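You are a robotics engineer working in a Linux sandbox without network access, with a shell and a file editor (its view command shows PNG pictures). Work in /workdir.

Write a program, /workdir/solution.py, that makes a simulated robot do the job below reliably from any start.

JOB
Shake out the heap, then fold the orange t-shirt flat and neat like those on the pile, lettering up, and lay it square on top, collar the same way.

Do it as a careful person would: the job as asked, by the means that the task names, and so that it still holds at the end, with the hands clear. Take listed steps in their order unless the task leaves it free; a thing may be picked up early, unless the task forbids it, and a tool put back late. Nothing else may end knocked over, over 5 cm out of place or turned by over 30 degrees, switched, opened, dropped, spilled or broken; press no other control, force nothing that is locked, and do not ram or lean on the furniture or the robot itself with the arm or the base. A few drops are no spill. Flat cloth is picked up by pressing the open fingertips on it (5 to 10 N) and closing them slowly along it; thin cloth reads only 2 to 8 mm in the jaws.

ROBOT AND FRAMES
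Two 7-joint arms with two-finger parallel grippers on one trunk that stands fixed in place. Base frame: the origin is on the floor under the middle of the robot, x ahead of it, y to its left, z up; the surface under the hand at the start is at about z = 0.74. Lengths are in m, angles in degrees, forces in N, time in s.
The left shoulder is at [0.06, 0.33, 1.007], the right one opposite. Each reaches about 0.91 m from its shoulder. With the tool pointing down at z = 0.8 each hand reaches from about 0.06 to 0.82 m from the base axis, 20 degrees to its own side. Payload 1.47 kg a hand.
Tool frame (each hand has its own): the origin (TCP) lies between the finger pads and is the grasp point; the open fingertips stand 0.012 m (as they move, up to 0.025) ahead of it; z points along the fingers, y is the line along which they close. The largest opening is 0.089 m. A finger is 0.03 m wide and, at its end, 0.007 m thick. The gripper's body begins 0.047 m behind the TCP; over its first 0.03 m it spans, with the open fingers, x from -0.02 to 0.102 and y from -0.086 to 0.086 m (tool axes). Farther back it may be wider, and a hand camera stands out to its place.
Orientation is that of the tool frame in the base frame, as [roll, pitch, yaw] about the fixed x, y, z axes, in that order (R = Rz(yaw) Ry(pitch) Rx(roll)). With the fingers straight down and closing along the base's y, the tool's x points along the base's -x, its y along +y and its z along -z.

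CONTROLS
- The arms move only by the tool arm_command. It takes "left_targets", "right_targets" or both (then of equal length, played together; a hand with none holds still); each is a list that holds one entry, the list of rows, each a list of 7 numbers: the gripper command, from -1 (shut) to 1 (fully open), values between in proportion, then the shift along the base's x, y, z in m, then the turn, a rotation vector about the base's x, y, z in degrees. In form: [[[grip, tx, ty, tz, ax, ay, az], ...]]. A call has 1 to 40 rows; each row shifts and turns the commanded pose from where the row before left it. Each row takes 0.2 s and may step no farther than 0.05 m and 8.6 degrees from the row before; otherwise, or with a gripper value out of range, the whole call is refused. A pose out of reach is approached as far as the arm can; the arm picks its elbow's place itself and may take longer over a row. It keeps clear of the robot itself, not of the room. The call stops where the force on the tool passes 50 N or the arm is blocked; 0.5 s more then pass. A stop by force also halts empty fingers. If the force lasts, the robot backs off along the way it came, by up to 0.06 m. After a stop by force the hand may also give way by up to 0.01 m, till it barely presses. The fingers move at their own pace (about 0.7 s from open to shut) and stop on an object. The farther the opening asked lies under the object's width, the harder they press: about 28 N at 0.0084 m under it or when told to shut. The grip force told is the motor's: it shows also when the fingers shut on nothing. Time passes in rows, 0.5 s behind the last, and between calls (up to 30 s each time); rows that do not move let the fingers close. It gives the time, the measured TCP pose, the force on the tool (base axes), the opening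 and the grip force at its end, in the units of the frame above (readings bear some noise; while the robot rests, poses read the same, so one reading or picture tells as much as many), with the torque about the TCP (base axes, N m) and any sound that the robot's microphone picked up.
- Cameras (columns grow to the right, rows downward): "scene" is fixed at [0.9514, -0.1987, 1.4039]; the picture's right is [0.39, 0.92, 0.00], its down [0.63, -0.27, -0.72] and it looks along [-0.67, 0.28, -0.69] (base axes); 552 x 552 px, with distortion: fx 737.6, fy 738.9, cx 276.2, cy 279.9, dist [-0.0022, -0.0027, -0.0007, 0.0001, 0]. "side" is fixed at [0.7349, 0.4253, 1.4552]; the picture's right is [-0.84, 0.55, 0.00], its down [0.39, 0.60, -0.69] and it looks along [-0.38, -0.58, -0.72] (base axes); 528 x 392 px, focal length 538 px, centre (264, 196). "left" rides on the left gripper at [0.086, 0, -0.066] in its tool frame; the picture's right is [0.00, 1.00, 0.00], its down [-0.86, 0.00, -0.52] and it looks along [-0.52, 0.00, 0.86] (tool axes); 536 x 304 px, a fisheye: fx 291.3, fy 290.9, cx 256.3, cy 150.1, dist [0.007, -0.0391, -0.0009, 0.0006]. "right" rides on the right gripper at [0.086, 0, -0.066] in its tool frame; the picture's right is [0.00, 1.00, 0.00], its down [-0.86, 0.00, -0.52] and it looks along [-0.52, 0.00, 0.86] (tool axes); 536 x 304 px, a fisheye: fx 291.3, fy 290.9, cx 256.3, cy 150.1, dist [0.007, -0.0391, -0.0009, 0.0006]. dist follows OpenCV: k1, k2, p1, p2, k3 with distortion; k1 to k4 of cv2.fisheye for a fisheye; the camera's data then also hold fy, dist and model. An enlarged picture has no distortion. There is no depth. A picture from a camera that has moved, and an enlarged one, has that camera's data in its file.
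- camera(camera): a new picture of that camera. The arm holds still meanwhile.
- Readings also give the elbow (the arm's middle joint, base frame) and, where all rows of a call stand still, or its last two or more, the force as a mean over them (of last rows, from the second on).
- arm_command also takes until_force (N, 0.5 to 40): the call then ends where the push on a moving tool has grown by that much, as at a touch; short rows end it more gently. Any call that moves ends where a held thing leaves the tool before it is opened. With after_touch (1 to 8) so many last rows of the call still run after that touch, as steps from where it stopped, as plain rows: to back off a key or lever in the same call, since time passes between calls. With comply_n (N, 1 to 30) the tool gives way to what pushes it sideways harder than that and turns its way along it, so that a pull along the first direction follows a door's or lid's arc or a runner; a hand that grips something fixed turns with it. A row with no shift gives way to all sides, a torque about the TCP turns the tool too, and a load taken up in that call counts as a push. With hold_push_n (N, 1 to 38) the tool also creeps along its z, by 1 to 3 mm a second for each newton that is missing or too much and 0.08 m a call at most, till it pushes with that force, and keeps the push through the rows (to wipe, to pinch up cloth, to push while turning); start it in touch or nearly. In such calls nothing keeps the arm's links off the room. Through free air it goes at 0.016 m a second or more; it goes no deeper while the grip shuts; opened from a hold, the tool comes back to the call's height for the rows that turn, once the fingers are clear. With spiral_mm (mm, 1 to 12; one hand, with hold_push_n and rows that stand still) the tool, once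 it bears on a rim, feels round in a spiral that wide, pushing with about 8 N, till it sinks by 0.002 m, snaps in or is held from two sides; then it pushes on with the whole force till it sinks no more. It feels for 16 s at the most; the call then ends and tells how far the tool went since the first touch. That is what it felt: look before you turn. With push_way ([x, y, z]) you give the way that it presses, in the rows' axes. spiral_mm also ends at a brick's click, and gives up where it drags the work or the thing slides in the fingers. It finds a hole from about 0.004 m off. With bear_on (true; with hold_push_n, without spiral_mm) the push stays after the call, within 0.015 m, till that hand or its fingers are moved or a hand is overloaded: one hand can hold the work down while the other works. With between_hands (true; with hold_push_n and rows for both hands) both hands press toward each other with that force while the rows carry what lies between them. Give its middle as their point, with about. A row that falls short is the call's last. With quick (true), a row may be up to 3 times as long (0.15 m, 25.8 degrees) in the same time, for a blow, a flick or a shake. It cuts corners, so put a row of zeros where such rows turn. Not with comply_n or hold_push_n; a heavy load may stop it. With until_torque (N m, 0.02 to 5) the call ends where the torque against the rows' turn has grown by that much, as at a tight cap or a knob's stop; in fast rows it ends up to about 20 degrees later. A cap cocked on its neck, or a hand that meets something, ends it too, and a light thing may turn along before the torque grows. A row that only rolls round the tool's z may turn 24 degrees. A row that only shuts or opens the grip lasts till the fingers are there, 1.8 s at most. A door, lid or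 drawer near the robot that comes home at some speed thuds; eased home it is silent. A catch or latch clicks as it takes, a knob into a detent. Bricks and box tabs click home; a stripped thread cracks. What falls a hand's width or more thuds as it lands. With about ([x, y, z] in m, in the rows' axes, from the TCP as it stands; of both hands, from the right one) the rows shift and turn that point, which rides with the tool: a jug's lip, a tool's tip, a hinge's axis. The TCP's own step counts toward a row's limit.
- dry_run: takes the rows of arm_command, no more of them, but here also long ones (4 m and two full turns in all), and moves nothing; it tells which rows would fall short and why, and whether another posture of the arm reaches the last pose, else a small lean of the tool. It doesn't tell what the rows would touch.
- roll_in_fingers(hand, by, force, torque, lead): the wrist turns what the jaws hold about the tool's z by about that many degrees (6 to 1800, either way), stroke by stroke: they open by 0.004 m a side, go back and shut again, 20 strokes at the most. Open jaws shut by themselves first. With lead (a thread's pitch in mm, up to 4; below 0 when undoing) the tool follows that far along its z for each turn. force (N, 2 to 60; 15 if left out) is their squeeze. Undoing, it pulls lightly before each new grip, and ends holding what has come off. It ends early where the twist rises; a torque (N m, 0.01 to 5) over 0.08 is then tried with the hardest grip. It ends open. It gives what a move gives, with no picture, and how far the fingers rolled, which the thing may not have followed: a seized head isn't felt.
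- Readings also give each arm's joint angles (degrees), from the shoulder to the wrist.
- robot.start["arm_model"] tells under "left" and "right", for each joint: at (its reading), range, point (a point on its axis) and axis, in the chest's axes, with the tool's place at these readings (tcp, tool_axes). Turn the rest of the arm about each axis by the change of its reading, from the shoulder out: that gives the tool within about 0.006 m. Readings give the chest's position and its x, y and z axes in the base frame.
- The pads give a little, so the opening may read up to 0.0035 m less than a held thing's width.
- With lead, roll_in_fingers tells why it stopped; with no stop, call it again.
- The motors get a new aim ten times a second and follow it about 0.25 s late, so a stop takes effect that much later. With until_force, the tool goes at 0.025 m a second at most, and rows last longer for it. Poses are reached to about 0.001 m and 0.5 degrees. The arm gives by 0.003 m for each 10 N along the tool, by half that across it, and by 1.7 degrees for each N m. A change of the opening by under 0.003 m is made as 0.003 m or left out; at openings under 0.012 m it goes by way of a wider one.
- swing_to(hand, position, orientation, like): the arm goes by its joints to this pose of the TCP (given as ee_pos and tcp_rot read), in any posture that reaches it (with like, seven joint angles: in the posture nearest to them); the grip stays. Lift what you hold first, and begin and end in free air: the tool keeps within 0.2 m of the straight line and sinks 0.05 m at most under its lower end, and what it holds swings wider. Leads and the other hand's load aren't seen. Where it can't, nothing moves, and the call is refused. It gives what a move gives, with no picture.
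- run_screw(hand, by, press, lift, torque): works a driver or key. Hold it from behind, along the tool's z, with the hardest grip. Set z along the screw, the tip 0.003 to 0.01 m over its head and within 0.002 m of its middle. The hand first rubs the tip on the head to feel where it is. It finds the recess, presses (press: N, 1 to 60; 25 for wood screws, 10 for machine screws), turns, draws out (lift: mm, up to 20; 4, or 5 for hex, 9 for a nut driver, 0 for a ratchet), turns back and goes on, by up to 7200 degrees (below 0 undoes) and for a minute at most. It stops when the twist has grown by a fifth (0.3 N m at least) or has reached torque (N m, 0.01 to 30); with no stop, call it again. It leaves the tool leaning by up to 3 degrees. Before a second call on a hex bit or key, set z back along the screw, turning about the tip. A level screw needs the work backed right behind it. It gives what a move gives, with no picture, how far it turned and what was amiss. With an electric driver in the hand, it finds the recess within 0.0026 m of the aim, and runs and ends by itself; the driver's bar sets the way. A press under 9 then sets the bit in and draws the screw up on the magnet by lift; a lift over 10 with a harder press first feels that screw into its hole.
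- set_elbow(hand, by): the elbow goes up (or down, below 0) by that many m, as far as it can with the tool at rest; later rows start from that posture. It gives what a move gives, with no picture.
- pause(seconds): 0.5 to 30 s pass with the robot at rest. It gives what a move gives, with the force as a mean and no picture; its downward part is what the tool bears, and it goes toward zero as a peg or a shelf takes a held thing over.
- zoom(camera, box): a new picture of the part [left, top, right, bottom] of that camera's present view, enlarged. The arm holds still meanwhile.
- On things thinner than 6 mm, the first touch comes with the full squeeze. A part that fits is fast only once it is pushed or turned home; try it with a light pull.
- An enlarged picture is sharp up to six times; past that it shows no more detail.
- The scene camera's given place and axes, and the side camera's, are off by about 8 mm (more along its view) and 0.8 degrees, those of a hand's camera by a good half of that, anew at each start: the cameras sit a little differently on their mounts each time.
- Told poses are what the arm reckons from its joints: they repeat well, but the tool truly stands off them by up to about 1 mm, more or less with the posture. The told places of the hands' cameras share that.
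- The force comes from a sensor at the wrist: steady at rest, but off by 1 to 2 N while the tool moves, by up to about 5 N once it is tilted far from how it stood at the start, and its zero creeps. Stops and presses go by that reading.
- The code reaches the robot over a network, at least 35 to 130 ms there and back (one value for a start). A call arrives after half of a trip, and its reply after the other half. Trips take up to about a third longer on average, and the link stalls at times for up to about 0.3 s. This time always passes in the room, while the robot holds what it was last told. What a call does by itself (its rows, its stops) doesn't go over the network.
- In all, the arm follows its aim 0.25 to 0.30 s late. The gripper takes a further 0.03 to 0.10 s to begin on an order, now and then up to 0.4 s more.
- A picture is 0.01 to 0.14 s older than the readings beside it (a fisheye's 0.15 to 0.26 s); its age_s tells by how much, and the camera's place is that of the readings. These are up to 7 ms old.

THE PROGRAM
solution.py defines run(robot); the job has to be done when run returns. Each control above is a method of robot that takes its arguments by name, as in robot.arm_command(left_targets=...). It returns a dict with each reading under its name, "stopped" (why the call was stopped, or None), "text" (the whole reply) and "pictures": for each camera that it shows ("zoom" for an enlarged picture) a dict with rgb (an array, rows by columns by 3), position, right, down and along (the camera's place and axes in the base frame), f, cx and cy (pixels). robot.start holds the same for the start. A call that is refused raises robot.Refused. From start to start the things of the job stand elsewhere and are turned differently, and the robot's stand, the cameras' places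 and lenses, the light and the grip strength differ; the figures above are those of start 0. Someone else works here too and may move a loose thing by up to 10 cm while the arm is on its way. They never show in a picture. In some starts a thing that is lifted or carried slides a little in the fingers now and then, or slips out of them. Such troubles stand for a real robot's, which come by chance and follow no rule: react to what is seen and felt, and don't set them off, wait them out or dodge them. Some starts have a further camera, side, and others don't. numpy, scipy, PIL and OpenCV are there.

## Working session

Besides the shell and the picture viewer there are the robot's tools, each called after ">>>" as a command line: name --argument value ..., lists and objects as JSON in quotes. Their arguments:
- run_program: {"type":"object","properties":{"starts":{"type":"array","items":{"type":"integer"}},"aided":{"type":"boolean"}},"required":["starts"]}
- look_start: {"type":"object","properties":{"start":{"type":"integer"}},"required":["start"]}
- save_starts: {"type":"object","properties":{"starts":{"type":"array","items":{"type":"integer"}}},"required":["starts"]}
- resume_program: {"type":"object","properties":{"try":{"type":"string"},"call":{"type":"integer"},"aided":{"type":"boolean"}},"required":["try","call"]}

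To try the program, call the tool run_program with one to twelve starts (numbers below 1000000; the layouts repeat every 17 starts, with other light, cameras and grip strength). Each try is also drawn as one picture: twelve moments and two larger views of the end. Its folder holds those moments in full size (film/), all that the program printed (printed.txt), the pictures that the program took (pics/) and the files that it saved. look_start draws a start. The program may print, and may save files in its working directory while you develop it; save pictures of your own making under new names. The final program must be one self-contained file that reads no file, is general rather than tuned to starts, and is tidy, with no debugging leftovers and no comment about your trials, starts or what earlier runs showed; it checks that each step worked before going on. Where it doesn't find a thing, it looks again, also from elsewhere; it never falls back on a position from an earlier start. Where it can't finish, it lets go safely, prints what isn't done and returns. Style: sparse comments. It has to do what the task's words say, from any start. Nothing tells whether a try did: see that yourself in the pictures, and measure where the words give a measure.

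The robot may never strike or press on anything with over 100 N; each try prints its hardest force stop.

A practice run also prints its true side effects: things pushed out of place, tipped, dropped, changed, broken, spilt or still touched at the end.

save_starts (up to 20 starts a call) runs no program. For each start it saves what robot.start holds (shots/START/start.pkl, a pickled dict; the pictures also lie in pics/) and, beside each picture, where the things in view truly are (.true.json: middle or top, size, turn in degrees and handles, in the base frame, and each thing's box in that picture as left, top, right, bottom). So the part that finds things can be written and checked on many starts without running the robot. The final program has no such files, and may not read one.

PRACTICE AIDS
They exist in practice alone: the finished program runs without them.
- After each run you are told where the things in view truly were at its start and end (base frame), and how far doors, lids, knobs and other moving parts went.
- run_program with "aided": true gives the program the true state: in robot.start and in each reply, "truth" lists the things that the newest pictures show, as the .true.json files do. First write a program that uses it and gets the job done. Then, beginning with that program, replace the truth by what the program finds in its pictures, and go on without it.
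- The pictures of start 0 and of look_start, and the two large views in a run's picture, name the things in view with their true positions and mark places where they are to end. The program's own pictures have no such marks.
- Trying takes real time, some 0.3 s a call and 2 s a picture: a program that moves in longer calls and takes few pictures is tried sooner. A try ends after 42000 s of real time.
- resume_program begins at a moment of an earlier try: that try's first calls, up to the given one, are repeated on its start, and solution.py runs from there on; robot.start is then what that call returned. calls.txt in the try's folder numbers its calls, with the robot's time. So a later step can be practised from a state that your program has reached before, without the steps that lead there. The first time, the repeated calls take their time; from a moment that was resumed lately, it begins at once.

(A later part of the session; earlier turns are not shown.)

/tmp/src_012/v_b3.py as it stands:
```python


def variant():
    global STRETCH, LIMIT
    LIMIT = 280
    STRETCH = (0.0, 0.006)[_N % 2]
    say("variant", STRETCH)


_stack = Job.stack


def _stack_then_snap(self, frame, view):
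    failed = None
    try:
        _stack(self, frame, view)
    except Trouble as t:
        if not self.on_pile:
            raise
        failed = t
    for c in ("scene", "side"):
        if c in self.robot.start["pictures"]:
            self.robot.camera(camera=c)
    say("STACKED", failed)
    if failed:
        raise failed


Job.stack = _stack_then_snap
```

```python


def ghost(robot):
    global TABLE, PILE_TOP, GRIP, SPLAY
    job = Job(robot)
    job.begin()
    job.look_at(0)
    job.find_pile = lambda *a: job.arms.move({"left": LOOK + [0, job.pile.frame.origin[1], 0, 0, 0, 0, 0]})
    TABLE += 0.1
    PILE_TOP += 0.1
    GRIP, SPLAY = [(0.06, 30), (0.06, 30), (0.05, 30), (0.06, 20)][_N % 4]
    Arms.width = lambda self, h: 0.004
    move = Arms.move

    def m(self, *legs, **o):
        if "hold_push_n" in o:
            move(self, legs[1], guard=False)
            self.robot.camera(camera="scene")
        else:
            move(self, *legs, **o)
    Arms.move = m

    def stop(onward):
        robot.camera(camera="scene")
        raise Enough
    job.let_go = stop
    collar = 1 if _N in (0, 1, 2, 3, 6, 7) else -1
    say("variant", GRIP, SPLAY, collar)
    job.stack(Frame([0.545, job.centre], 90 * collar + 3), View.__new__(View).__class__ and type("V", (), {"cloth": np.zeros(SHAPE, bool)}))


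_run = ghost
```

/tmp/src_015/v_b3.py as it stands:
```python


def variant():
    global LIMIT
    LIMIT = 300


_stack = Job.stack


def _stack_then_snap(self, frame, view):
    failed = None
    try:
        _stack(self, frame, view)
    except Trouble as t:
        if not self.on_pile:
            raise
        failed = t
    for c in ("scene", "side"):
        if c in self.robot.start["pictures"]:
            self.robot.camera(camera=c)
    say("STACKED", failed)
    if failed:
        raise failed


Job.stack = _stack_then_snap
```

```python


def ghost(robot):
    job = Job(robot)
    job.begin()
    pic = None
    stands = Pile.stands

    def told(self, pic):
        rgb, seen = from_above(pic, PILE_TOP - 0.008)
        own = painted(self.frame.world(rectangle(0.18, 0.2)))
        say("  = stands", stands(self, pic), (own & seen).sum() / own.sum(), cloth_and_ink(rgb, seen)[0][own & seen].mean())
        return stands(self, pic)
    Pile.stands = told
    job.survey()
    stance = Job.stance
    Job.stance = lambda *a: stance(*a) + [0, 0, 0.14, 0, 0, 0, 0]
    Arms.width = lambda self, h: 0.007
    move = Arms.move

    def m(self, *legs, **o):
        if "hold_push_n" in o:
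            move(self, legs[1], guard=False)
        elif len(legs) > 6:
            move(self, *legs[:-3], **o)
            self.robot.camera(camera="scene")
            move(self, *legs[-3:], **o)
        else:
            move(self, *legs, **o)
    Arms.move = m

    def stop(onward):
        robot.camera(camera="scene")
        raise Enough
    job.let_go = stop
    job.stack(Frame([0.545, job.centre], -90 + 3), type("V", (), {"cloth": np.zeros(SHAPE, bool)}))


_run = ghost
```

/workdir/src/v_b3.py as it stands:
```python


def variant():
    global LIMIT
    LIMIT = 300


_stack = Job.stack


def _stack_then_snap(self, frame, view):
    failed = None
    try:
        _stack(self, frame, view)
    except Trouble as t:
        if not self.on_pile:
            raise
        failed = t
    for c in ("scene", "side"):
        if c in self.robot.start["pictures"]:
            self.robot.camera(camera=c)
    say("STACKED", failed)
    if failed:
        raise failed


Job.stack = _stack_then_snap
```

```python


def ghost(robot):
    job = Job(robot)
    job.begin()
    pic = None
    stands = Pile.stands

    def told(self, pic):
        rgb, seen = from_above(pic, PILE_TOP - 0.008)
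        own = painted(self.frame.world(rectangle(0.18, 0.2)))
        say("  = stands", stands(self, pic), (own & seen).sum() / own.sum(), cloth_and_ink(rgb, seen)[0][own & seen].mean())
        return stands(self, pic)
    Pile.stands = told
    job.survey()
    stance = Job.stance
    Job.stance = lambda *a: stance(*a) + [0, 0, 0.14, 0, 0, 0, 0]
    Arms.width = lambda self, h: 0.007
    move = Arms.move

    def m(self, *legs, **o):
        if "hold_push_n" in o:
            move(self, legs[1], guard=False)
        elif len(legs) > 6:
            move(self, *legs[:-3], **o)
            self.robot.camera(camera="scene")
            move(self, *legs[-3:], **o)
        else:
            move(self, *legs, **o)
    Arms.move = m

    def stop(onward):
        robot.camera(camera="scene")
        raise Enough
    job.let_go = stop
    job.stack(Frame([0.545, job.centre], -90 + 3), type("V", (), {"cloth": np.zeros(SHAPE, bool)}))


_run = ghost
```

```bash
cd /workdir; cat dev/mocks.sh; cat src/y_mock.py; sed -n 1,200p dev/packets.py
```

```text
#!/bin/bash
cd /workdir; for n in $(seq 0 16); do (OMP_NUM_THREADS=1 python3 dev/mock2.py $n > /tmp/m$n.txt 2>&1) & if (( n % 2 )); then wait; fi; done; wait; for n in $(seq 0 16); do echo "== $n $(grep -c swing_to /tmp/m$n.txt) swings $(grep '^\[' /tmp/m$n.txt | tail -1) $(tail -1 /tmp/m$n.txt)"; grep -B3 -E '^    !|TROUBLE|Error' /tmp/m$n.txt | grep -E '^\[|^    !|TROUBLE|Error' | cut -c1-150; done


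def fake(polys, ink=None):
    v = View.__new__(View)
    v.seen = np.ones(SHAPE, bool)
    v.cloth = np.any([painted(p) for p in polys], 0)
    v.ink = painted(ink) & ((np.indices(SHAPE)[0] % 4) == 0) if ink is not None else ~v.seen
    v.points, v.clear, v.overhanging = GRID[v.cloth], v.seen, v.cloth
    v.area = len(v.points) * CELL ** 2
    return v


def fake_flat(job, x, collar, lo=-1, hi=1, up=True):
    f = Frame([x, job.centre - 0.24 * collar], 90 * collar + 3)
    o = OUTLINE.copy()
    o[:, 0] = np.clip(o[:, 0] * collar, lo, hi) * collar
    return fake([f.world(o)], f.world(rectangle(0.143, 0.07) + LETTERING) if up else None)


def mock_run(robot):
    job = Job(robot)
    Pile.stands = lambda *a: True
    job.begin()
    Arms.width = lambda self, h: 0.006
    Pile.faults = lambda *a: np.zeros(4)
    up = _N // 2 % 2 == 0
    look = job.look_at
    empty = fake([rectangle(0.01, 0.01) + 0.5])
    if os.environ.get("ONLY"):
        views = [fake_flat(job, 0.545, -1, -0.099, 0.099), empty]
        job.folds = 2
        job.survey = lambda *a: (look(0), views.pop(0))[1]
        job.advance()
        return
    view = job.survey()
    job.pick_up(view)
    tip = Job.tip
    move = Arms.move
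    Arms.move = lambda self, *legs, **o: move(self, *[{h: leg[h] - [0, SIDE[h] * (0.025 if abs(leg["left"][1] - leg["right"][1]) > 0.5 else 0.02), 0, 0, 0, 0, 0] for h in HANDS} for leg in legs]) if "until_force" in o else move(self, *legs, **o)

    def diagonal(collar, other):
        look(0)
        first = SLEEVE * [-1, 1] if other is None else HEM * [-1, 1]
        other = SLEEVE if other is None else other
        line = Frame((first + other) / 2, bearing(other - first) + 90)
        middle = np.array([0.74, max(job.centre, job.table.right + 0.27)])
        p, ink = line.local(densely(OUTLINE)), line.local(rectangle(0.15, 0.07) + LETTERING)
        to = lambda p, s: middle + np.c_[-np.maximum(s * p[:, 1], 0) + 0.01, collar * p[:, 0] * 0.95]
        return fake([to(p, 1), to(p, -1)], to(ink, 1) if up else None)
    passes = [[(1, SLEEVE)], [(1, NECK)], [(1, None)], []][_N % 4] + [(-1, NECK if _N % 5 == 0 else SLEEVE)]
    for k, state in enumerate(passes):
        Job.hang_length = lambda self, h, it=iter([0.58] if k else [0.36, 0.46, 0.58] if up else [0.4, 0.58]): next(it)
        Job.tip = lambda self, view, way: (np.array([0.62, 0.03]), bearing(way))
        hold = job.untangle()
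        Job.tip = tip
        job.survey = lambda: diagonal(*state)
        job.lay_doubled(hold)
    t = 1 if job.arms.pos("left")[0] < 0.55 else -1
    x = 0.38 + 0.14 if t > 0 else 0.71 - 0.14
    views = [fake_flat(job, x, -1), fake_flat(job, 0.545, -1, *((-1, 0.09) if t > 0 else (-0.09, 1))), fake_flat(job, 0.545, -1, -0.099, 0.099), empty]
    job.survey = lambda *a: (look(0), views.pop(0))[1]
    for _ in range(3):
        job.advance()
    say("done", job.done)


_run = mock_run
LIMIT = 900
"""packets.py RUN COLS starts... : packets on the pile in the true pile's frame"""
import sys; sys.path.insert(0,'/workdir/dev')
from stages import *
import json,glob
PILES={0:(0.516,0.367,-92),1:(0.512,0.411,-84),2:(0.517,0.414,-107),3:(0.522,0.354,-85),4:(0.494,0.378,-68),5:(0.504,0.374,-71),6:(0.451,0.353,-116),7:(0.437,0.335,-89),8:(0.39,0.35,-93),9:(0.419,0.319,-105),10:(0.53,0.368,-96),11:(0.435,0.34,-78),12:(0.456,0.394,-95),13:(0.473,0.382,-88),14:(0.428,0.335,-94),15:(0.449,0.393,-82),16:(0.464,0.328,-98)}
def frame_of(n):
    if int(n)%17 not in PILES:
        for f in glob.glob(f'/workdir/shots/{int(n)%17}/**/*.true.json',recursive=True): print(open(f).read())
    x,y,a=PILES[int(n)%17]
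    return Frame([x,y],a+90)
def local_view(pic,fr,z,res=0.001,half=0.17):
    V,U=np.meshgrid(np.arange(half,-half,-res),np.arange(-half,half,res),indexing='ij')
    im=lookup(pic,pic['rgb'],np.dstack([fr.world(np.dstack([U,V])),U*0+z])).copy()
    return im,lambda uv:(int(round((uv[0]+half)/res)),int(round((half-uv[1])/res)))
if __name__=='__main__':
    ims=[]
    for n in sys.argv[3:]:
        calls,dump,pics,log=load(sys.argv[1],n); fr=frame_of(n)
        for m in re.finditer(r'\[(\d+) t=[^\n]*zoom[^\n]*\n(?:[^\[][^\n]*\n)*?  = faults ([^\n]*)',log):
            k,p,t=next(x for x in pics if x[0]==int(m[1]))
            im,to=local_view(p,fr,0.795,0.0008)
            cv2.rectangle(im,to(-FOLDED/2),to(FOLDED/2),(0,255,0),1)
            for u in t or []:
                if u['name']=='orange t-shirt':
                    for i,c in enumerate(u['own_corners']+[u['neck']]): cv2.circle(im,to(fr.local(np.array(c[:2]))),3,[(255,0,0),(0,255,0),(0,0,255),(255,255,255),(255,0,255)][i],1)
                    C=fr.local(np.array(u['corners'])[:,:2]); cv2.polylines(im,[np.array([to(c) for c in C])],True,(0,255,255),1)
                    print(n,'corners',np.round(C*1000).astype(int).tolist(),'neck',np.round(fr.local(np.array(u['neck'][:2]))*1000),'top',u['top_z'],'centre',np.round(fr.local(np.array(u['centre'][:2]))*1000),u['centre'][2],u['lies_open'])
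            cv2.putText(im,f's{n} c{k} {m[2]}',(3,14),0,0.45,(255,255,0),1); ims.append(im)
    show(ims,int(sys.argv[2]))
```

```bash
cd /workdir; dev/build.sh z_dev.py v_ghost.py; python -c "import ast;ast.parse(open('solution.py').read())"
```

```text
(no output)
```

>>> run_program --starts '[1,2,4,6,11,10]' --aided true

```text
start 1: the program ran to its end; ended at 41 s after 20 calls; force stops 0; side effects: none; picture: runs/021_start1/film.png
truly, at the start (base frame, m): orange t-shirt middle [0.559, 0.04, 0.775], its own corners (two of the hem, then the upper outer ends) [[0.64, 0.035, 0.742], [0.564, 0.017, 0.741], [0.542, 0.138, 0.741], [0.62, -0.033, 0.743]], the middle of its top edge [0.468, 0.093, 0.741], 17% lying open; folded orange t-shirt middle [0.512, 0.411, 0.771], turned -84.0 degrees; folded orange t-shirt middle [0.522, 0.418, 0.75], turned -85.0 degrees
truly, at the end (base frame, m): orange t-shirt middle [0.559, 0.04, 0.775], its own corners (two of the hem, then the upper outer ends) [[0.64, 0.035, 0.742], [0.564, 0.017, 0.741], [0.542, 0.138, 0.741], [0.62, -0.033, 0.743]], the middle of its top edge [0.468, 0.093, 0.741], 17% lying open; folded orange t-shirt middle [0.512, 0.411, 0.771], turned -84.0 degrees; folded orange t-shirt middle [0.522, 0.418, 0.75], turned -85.0 degrees

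start 2: the program ran to its end; ended at 32 s after 19 calls; force stops 0; side effects: none; picture: runs/021_start2/film.png
truly, at the start (base frame, m): orange t-shirt middle [0.559, 0.04, 0.775], its own corners (two of the hem, then the upper outer ends) [[0.64, 0.035, 0.742], [0.564, 0.017, 0.741], [0.542, 0.138, 0.741], [0.62, -0.033, 0.743]], the middle of its top edge [0.468, 0.093, 0.741], 17% lying open
truly, at the end (base frame, m): orange t-shirt middle [0.559, 0.04, 0.775], its own corners (two of the hem, then the upper outer ends) [[0.64, 0.035, 0.742], [0.564, 0.017, 0.741], [0.542, 0.138, 0.741], [0.62, -0.033, 0.743]], the middle of its top edge [0.468, 0.093, 0.741], 17% lying open; folded orange t-shirt middle [0.517, 0.414, 0.771], turned -107.0 degrees; folded orange t-shirt middle [0.523, 0.411, 0.75], turned -108.0 degrees

start 4: the program ran to its end; ended at 33 s after 19 calls; force stops 0; side effects: none; picture: runs/021_start4/film.png
truly, at the start (base frame, m): orange t-shirt middle [0.559, 0.04, 0.775], its own corners (two of the hem, then the upper outer ends) [[0.64, 0.035, 0.742], [0.564, 0.017, 0.741], [0.542, 0.138, 0.741], [0.62, -0.033, 0.743]], the middle of its top edge [0.468, 0.093, 0.741], 17% lying open; folded orange t-shirt middle [0.494, 0.378, 0.771], turned -68.0 degrees; folded orange t-shirt middle [0.501, 0.383, 0.75], turned -69.0 degrees
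truly, at the end (base frame, m): orange t-shirt middle [0.559, 0.04, 0.775], its own corners (two of the hem, then the upper outer ends) [[0.64, 0.035, 0.742], [0.564, 0.017, 0.741], [0.542, 0.138, 0.741], [0.62, -0.033, 0.743]], the middle of its top edge [0.468, 0.093, 0.741], 17% lying open; folded orange t-shirt middle [0.494, 0.378, 0.771], turned -68.0 degrees; folded orange t-shirt middle [0.501, 0.383, 0.75], turned -69.0 degrees

start 6: the program ran to its end; ended at 31 s after 19 calls; force stops 0; side effects: none; picture: runs/021_start6/film.png
truly, at the start (base frame, m): orange t-shirt middle [0.527, 0.01, 0.775], its own corners (two of the hem, then the upper outer ends) [[0.446, 0.015, 0.742], [0.522, 0.033, 0.741], [0.544, -0.088, 0.741], [0.466, 0.083, 0.743]], the middle of its top edge [0.618, -0.043, 0.741], 17% lying open; folded orange t-shirt middle [0.451, 0.353, 0.771], turned -116.0 degrees; folded orange t-shirt middle [0.457, 0.356, 0.75], turned -117.0 degrees
truly, at the end (base frame, m): orange t-shirt middle [0.527, 0.01, 0.775], its own corners (two of the hem, then the upper outer ends) [[0.446, 0.015, 0.742], [0.522, 0.033, 0.741], [0.544, -0.088, 0.741], [0.466, 0.083, 0.743]], the middle of its top edge [0.618, -0.043, 0.741], 17% lying open; folded orange t-shirt middle [0.451, 0.353, 0.771], turned -116.0 degrees; folded orange t-shirt middle [0.457, 0.356, 0.75], turned -117.0 degrees

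start 11: the program ran to its end; ended at 30 s after 19 calls; force stops 0; side effects: none; picture: runs/021_start11/film.png
truly, at the start (base frame, m): orange t-shirt middle [0.527, 0.01, 0.775], its own corners (two of the hem, then the upper outer ends) [[0.446, 0.015, 0.742], [0.522, 0.033, 0.741], [0.544, -0.088, 0.741], [0.466, 0.083, 0.743]], the middle of its top edge [0.618, -0.043, 0.741], 17% lying open; folded orange t-shirt middle [0.435, 0.34, 0.771], turned -78.0 degrees; folded orange t-shirt middle [0.443, 0.349, 0.75], turned -79.0 degrees
truly, at the end (base frame, m): orange t-shirt middle [0.527, 0.01, 0.775], its own corners (two of the hem, then the upper outer ends) [[0.446, 0.015, 0.742], [0.522, 0.033, 0.741], [0.544, -0.088, 0.741], [0.466, 0.083, 0.743]], the middle of its top edge [0.618, -0.043, 0.741], 17% lying open; folded orange t-shirt middle [0.435, 0.34, 0.771], turned -78.0 degrees; folded orange t-shirt middle [0.443, 0.349, 0.75], turned -79.0 degrees

start 10: the program ran to its end; ended at 33 s after 19 calls; force stops 0; side effects: none; picture: runs/021_start10/film.png
truly, at the start (base frame, m): orange t-shirt middle [0.559, 0.04, 0.775], its own corners (two of the hem, then the upper outer ends) [[0.64, 0.035, 0.742], [0.564, 0.017, 0.741], [0.542, 0.138, 0.741], [0.62, -0.033, 0.743]], the middle of its top edge [0.468, 0.093, 0.741], 17% lying open; folded orange t-shirt middle [0.53, 0.368, 0.771], turned -96.0 degrees; folded orange t-shirt middle [0.536, 0.364, 0.75], turned -97.0 degrees
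truly, at the end (base frame, m): orange t-shirt middle [0.559, 0.04, 0.775], its own corners (two of the hem, then the upper outer ends) [[0.64, 0.035, 0.742], [0.564, 0.017, 0.741], [0.542, 0.138, 0.741], [0.62, -0.033, 0.743]], the middle of its top edge [0.468, 0.093, 0.741], 17% lying open; folded orange t-shirt middle [0.53, 0.368, 0.771], turned -96.0 degrees; folded orange t-shirt middle [0.536, 0.364, 0.75], turned -97.0 degrees
```

```bash
cd /workdir; for n in 1 2 4 6 10 11; do echo "== $n"; grep -E 'STOP|TROUBLE|Error|^    !' runs/021_start$n/log.txt | cut -c1-200 | head; tail -4 runs/021_start$n/log.txt | cut -c1-220; done
```

```text
== 1
    l p=[0.41, 0.458, 0.829] w=0.0000 f=[-0.2, -0.2, 0.1] q=[-4, -2, -22, 144, 19, 43, 57] room 0.100
    r p=[0.429, 0.324, 0.824] w=0.0000 f=[0.4, -0.4, -0.4] q=[22, 61, 48, 88, 28, 10, -86] room -0.002 gap 0.154
[20 t=41.4] camera scene [([[0.64, 0.035, 0.742], [0.564, 0.017, 0.741], [0.542, 0.138, 0.741], [0.62, -0.033, 0.743]], [0.468, 0.093, 0.741], 0.17)]
TIME UP
== 2
    l p=[0.444, 0.494, 0.829] w=0.0000 f=[0.3, 0.0, -0.1] q=[4, 11, -32, 129, 20, 53, 33] room 0.130
    r p=[0.409, 0.364, 0.824] w=0.0000 f=[-0.3, 0.4, -0.4] q=[80, 55, -22, 77, 112, 17, -102] room 0.021 gap 0.153
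[19 t=32.1] camera scene [([[0.64, 0.035, 0.742], [0.564, 0.017, 0.741], [0.542, 0.138, 0.741], [0.62, -0.033, 0.743]], [0.468, 0.093, 0.741], 0.17)]
TIME UP
== 4
    l p=[0.385, 0.4, 0.829] w=0.0000 f=[0.1, 0.3, 0.0] q=[9, -14, -28, 157, 13, 36, 83] room 0.064
    r p=[0.436, 0.274, 0.824] w=0.0000 f=[1.6, 0.2, -0.1] q=[80, 61, -51, 83, 107, 77, -117] room 0.117 gap 0.155
[19 t=33.2] camera scene [([[0.64, 0.035, 0.742], [0.564, 0.017, 0.741], [0.542, 0.138, 0.741], [0.62, -0.033, 0.743]], [0.468, 0.093, 0.741], 0.17)]
TIME UP
== 6
    l p=[0.396, 0.446, 0.829] w=0.0000 f=[-0.3, 0.0, 0.1] q=[3, -1, -27, 142, 12, 50, 32] room 0.110
    r p=[0.338, 0.324, 0.824] w=0.0000 f=[0.2, 1.0, -0.6] q=[103, 51, -38, 91, 141, 11, -110] room 0.002 gap 0.155
[19 t=31.2] camera scene [([[0.446, 0.015, 0.742], [0.522, 0.033, 0.741], [0.544, -0.088, 0.741], [0.466, 0.083, 0.743]], [0.618, -0.043, 0.741], 0.17)]
TIME UP
== 10
    l p=[0.441, 0.436, 0.83] w=0.0000 f=[0.1, -0.1, 0.2] q=[1, 4, -22, 137, 19, 47, 51] room 0.112
    r p=[0.432, 0.302, 0.824] w=0.0000 f=[0.4, -0.2, -0.1] q=[74, 47, -24, 90, 109, 35, -114] room 0.074 gap 0.154
[19 t=32.4] camera scene [([[0.64, 0.035, 0.742], [0.564, 0.017, 0.741], [0.542, 0.138, 0.741], [0.62, -0.033, 0.743]], [0.468, 0.093, 0.741], 0.17)]
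TIME UP
== 11
    l p=[0.335, 0.382, 0.829] w=0.0000 f=[0.9, -0.3, -0.1] q=[1, -23, -22, 164, 8, 40, 76] room 0.041
    r p=[0.361, 0.25, 0.825] w=0.0000 f=[0.8, 0.0, -0.4] q=[97, 47, -52, 108, 114, 62, -121] room 0.076 gap 0.153
[19 t=30.2] camera scene [([[0.446, 0.015, 0.742], [0.522, 0.033, 0.741], [0.544, -0.088, 0.741], [0.466, 0.083, 0.743]], [0.618, -0.043, 0.741], 0.17)]
TIME UP
```

```bash
cd /workdir; rm -rf /tmp/src_022; cp -r src /tmp/src_022; dev/build.sh z_dev.py v_b3.py; python -c "import ast;ast.parse(open('solution.py').read())"
```

```text
(no output)
```

>>> run_program --starts '[51,69,53,54,55,56,61,67,57,58,62,64]' --aided true

```text
start 51: the program ran to its end; ended at 300 s after 124 calls; force stops 0; side effects: team tee is still touched; picture: runs/022_start51/film.png
truly, at the start (base frame, m): orange t-shirt middle [0.559, 0.04, 0.775], its own corners (two of the hem, then the upper outer ends) [[0.64, 0.036, 0.742], [0.564, 0.017, 0.741], [0.542, 0.138, 0.741], [0.62, -0.033, 0.743]], the middle of its top edge [0.468, 0.093, 0.741], 17% lying open; folded orange t-shirt middle [0.516, 0.367, 0.771], turned -92.0 degrees; folded orange t-shirt middle [0.522, 0.367, 0.75], turned -93.0 degrees
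truly, at the end (base frame, m): orange t-shirt middle [0.662, 0.074, 1.05], its own corners (two of the hem, then the upper outer ends) [[0.725, 0.058, 1.075], [0.649, 0.084, 1.372], [0.68, 0.123, 0.98], [0.583, 0.062, 0.813]], the middle of its top edge [0.666, 0.079, 0.886], 10% lying open; folded orange t-shirt middle [0.516, 0.367, 0.771], turned -92.0 degrees; folded orange t-shirt middle [0.522, 0.367, 0.75], turned -93.0 degrees

start 69: the program ran to its end; ended at 268 s after 113 calls; force stops 0; side effects: none; picture: runs/022_start69/film.png
truly, at the start (base frame, m): orange t-shirt middle [0.559, 0.04, 0.775], its own corners (two of the hem, then the upper outer ends) [[0.64, 0.035, 0.742], [0.564, 0.017, 0.741], [0.542, 0.138, 0.741], [0.62, -0.033, 0.743]], the middle of its top edge [0.468, 0.093, 0.741], 17% lying open; folded orange t-shirt middle [0.512, 0.411, 0.771], turned -84.0 degrees; folded orange t-shirt middle [0.522, 0.418, 0.75], turned -85.0 degrees
truly, at the end (base frame, m): orange t-shirt middle [0.504, 0.409, 0.796], its own corners (two of the hem, then the upper outer ends) [[0.61, 0.441, 0.789], [0.633, 0.331, 0.788], [0.544, 0.455, 0.797], [0.544, 0.412, 0.792]], the middle of its top edge [0.618, 0.42, 0.787], 26% lying open
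The shirt lies folded on the pile.

start 53: the program ran to its end; ended at 219 s after 89 calls; force stops 0; side effects: none; picture: runs/022_start53/film.png
truly, at the start (base frame, m): orange t-shirt middle [0.559, 0.04, 0.775], its own corners (two of the hem, then the upper outer ends) [[0.64, 0.035, 0.742], [0.564, 0.017, 0.741], [0.542, 0.138, 0.741], [0.62, -0.033, 0.743]], the middle of its top edge [0.468, 0.093, 0.741], 17% lying open; folded orange t-shirt middle [0.517, 0.414, 0.771], turned -107.0 degrees
truly, at the end (base frame, m): orange t-shirt middle [0.501, 0.423, 0.799], its own corners (two of the hem, then the upper outer ends) [[0.599, 0.413, 0.79], [0.591, 0.36, 0.787], [0.56, 0.453, 0.812], [0.518, 0.399, 0.802]], the middle of its top edge [0.611, 0.389, 0.783], 25% lying open
The shirt lies folded on the pile.

start 54: the program ran to its end; ended at 242 s after 94 calls; force stops 0; side effects: none; picture: runs/022_start54/film.png
truly, at the start (base frame, m): orange t-shirt middle [0.559, 0.04, 0.775], its own corners (two of the hem, then the upper outer ends) [[0.64, 0.036, 0.742], [0.564, 0.017, 0.741], [0.542, 0.138, 0.741], [0.62, -0.033, 0.743]], the middle of its top edge [0.468, 0.093, 0.741], 17% lying open; folded orange t-shirt middle [0.522, 0.354, 0.771], turned -85.0 degrees; folded orange t-shirt middle [0.532, 0.36, 0.75], turned -87.0 degrees
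truly, at the end (base frame, m): orange t-shirt middle [0.512, 0.352, 0.797], its own corners (two of the hem, then the upper outer ends) [[0.595, 0.381, 0.794], [0.584, 0.326, 0.798], [0.548, 0.379, 0.805], [0.566, 0.332, 0.806]], the middle of its top edge [0.633, 0.366, 0.784], 28% lying open
The shirt lies folded on the pile.

start 55: the program ran to its end; ended at 302 s after 132 calls; force stops 0; side effects: none; picture: runs/022_start55/film.png
truly, at the start (base frame, m): orange t-shirt middle [0.559, 0.04, 0.775], its own corners (two of the hem, then the upper outer ends) [[0.64, 0.036, 0.742], [0.564, 0.017, 0.741], [0.542, 0.138, 0.741], [0.62, -0.033, 0.743]], the middle of its top edge [0.468, 0.093, 0.741], 17% lying open; folded orange t-shirt middle [0.494, 0.378, 0.771], turned -68.0 degrees; folded orange t-shirt middle [0.5, 0.383, 0.75], turned -69.0 degrees
truly, at the end (base frame, m): orange t-shirt middle [0.691, 0.031, 0.752], its own corners (two of the hem, then the upper outer ends) [[0.497, 0.041, 0.742], [0.741, 0.238, 0.742], [0.695, 0.247, 0.746], [0.73, -0.27, 0.742]], the middle of its top edge [0.602, -0.016, 0.746], 42% lying open; folded orange t-shirt middle [0.494, 0.378, 0.771], turned -68.0 degrees; folded orange t-shirt middle [0.5, 0.383, 0.75], turned -69.0 degrees

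start 56: the program ran to its end; ended at 263 s after 104 calls; force stops 0; side effects: none; picture: runs/022_start56/film.png
truly, at the start (base frame, m): orange t-shirt middle [0.559, 0.04, 0.775], its own corners (two of the hem, then the upper outer ends) [[0.64, 0.036, 0.742], [0.564, 0.017, 0.741], [0.542, 0.138, 0.741], [0.62, -0.033, 0.743]], the middle of its top edge [0.468, 0.093, 0.741], 17% lying open; folded orange t-shirt middle [0.504, 0.374, 0.771], turned -71.0 degrees; folded orange t-shirt middle [0.511, 0.382, 0.75], turned -73.0 degrees
truly, at the end (base frame, m): orange t-shirt middle [0.495, 0.371, 0.795], its own corners (two of the hem, then the upper outer ends) [[0.569, 0.434, 0.788], [0.637, 0.348, 0.789], [0.531, 0.395, 0.803], [0.535, 0.372, 0.797]], the middle of its top edge [0.606, 0.411, 0.783], 28% lying open
The shirt lies folded on the pile.

start 61: the program ran to its end; ended at 237 s after 101 calls; force stops 0; side effects: none; picture: runs/022_start61/film.png
truly, at the start (base frame, m): orange t-shirt middle [0.559, 0.04, 0.775], its own corners (two of the hem, then the upper outer ends) [[0.64, 0.036, 0.742], [0.564, 0.017, 0.741], [0.542, 0.138, 0.741], [0.62, -0.033, 0.743]], the middle of its top edge [0.468, 0.093, 0.741], 17% lying open; folded orange t-shirt middle [0.53, 0.368, 0.771], turned -96.0 degrees; folded orange t-shirt middle [0.536, 0.364, 0.75], turned -97.0 degrees
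truly, at the end (base frame, m): orange t-shirt middle [0.509, 0.37, 0.8], its own corners (two of the hem, then the upper outer ends) [[0.593, 0.439, 0.819], [0.599, 0.295, 0.792], [0.564, 0.394, 0.794], [0.541, 0.367, 0.814]], the middle of its top edge [0.612, 0.36, 0.783], 25% lying open
The shirt lies folded on the pile.

start 67: the program ran to its end; ended at 269 s after 109 calls; force stops 0; side effects: none; picture: runs/022_start67/film.png
truly, at the start (base frame, m): orange t-shirt middle [0.558, 0.062, 0.777], its own corners (two of the hem, then the upper outer ends) [[0.546, 0.13, 0.742], [0.576, 0.085, 0.742], [0.568, -0.048, 0.741], [0.495, 0.076, 0.745]], the middle of its top edge [0.551, 0.028, 0.798], 17% lying open; folded orange t-shirt middle [0.464, 0.328, 0.771], turned -98.0 degrees; folded orange t-shirt middle [0.47, 0.322, 0.75], turned -100.0 degrees
truly, at the end (base frame, m): orange t-shirt middle [0.454, 0.339, 0.799], its own corners (two of the hem, then the upper outer ends) [[0.54, 0.348, 0.806], [0.527, 0.27, 0.794], [0.504, 0.353, 0.799], [0.51, 0.295, 0.819]], the middle of its top edge [0.568, 0.315, 0.788], 26% lying open
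The shirt lies folded on the pile.

start 57: the program ran to its end; ended at 235 s after 96 calls; force stops 0; side effects: none; picture: runs/022_start57/film.png
truly, at the start (base frame, m): orange t-shirt middle [0.527, 0.01, 0.775], its own corners (two of the hem, then the upper outer ends) [[0.446, 0.015, 0.742], [0.522, 0.033, 0.741], [0.544, -0.088, 0.741], [0.466, 0.083, 0.743]], the middle of its top edge [0.618, -0.043, 0.741], 17% lying open; folded orange t-shirt middle [0.451, 0.353, 0.771], turned -116.0 degrees; folded orange t-shirt middle [0.457, 0.356, 0.75], turned -117.0 degrees
truly, at the end (base frame, m): orange t-shirt middle [0.438, 0.358, 0.798], its own corners (two of the hem, then the upper outer ends) [[0.526, 0.347, 0.793], [0.522, 0.279, 0.789], [0.497, 0.358, 0.806], [0.459, 0.304, 0.81]], the middle of its top edge [0.539, 0.3, 0.784], 27% lying open
The shirt lies folded on the pile.

start 58: the program ran to its end; ended at 282 s after 114 calls; force stops 0; side effects: none; picture: runs/022_start58/film.png
truly, at the start (base frame, m): orange t-shirt middle [0.527, 0.01, 0.775], its own corners (two of the hem, then the upper outer ends) [[0.446, 0.015, 0.742], [0.522, 0.033, 0.741], [0.544, -0.088, 0.741], [0.466, 0.083, 0.743]], the middle of its top edge [0.618, -0.043, 0.741], 17% lying open; folded orange t-shirt middle [0.437, 0.335, 0.771], turned -89.0 degrees; folded orange t-shirt middle [0.443, 0.337, 0.75], turned -90.0 degrees
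truly, at the end (base frame, m): orange t-shirt middle [0.43, 0.339, 0.796], its own corners (two of the hem, then the upper outer ends) [[0.529, 0.406, 0.793], [0.519, 0.29, 0.787], [0.499, 0.359, 0.809], [0.478, 0.325, 0.801]], the middle of its top edge [0.547, 0.345, 0.783], 28% lying open
The shirt lies folded on the pile.

start 62: the program ran to its end; ended at 203 s after 91 calls; force stops 0; side effects: none; picture: runs/022_start62/film.png
truly, at the start (base frame, m): orange t-shirt middle [0.527, 0.01, 0.775], its own corners (two of the hem, then the upper outer ends) [[0.446, 0.015, 0.742], [0.522, 0.033, 0.741], [0.544, -0.088, 0.741], [0.466, 0.083, 0.743]], the middle of its top edge [0.618, -0.043, 0.741], 17% lying open; folded orange t-shirt middle [0.435, 0.34, 0.771], turned -78.0 degrees; folded orange t-shirt middle [0.443, 0.349, 0.75], turned -79.0 degrees
truly, at the end (base frame, m): orange t-shirt middle [0.426, 0.342, 0.797], its own corners (two of the hem, then the upper outer ends) [[0.518, 0.392, 0.787], [0.53, 0.328, 0.793], [0.46, 0.395, 0.807], [0.477, 0.322, 0.801]], the middle of its top edge [0.533, 0.368, 0.784], 26% lying open
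The shirt lies folded on the pile.

start 64: the program ran to its end; ended at 162 s after 65 calls; force stops 0; side effects: none; picture: runs/022_start64/film.png
truly, at the start (base frame, m): orange t-shirt middle [0.558, 0.062, 0.777], its own corners (two of the hem, then the upper outer ends) [[0.546, 0.13, 0.742], [0.576, 0.086, 0.742], [0.568, -0.047, 0.741], [0.495, 0.076, 0.745]], the middle of its top edge [0.551, 0.028, 0.798], 17% lying open; folded orange t-shirt middle [0.473, 0.382, 0.771], turned -88.0 degrees; folded orange t-shirt middle [0.481, 0.385, 0.75], turned -89.0 degrees
truly, at the end (base frame, m): orange t-shirt middle [0.461, 0.389, 0.796], its own corners (two of the hem, then the upper outer ends) [[0.556, 0.428, 0.787], [0.565, 0.357, 0.788], [0.499, 0.423, 0.804], [0.527, 0.355, 0.811]], the middle of its top edge [0.575, 0.384, 0.783], 27% lying open
The shirt lies folded on the pile.
```

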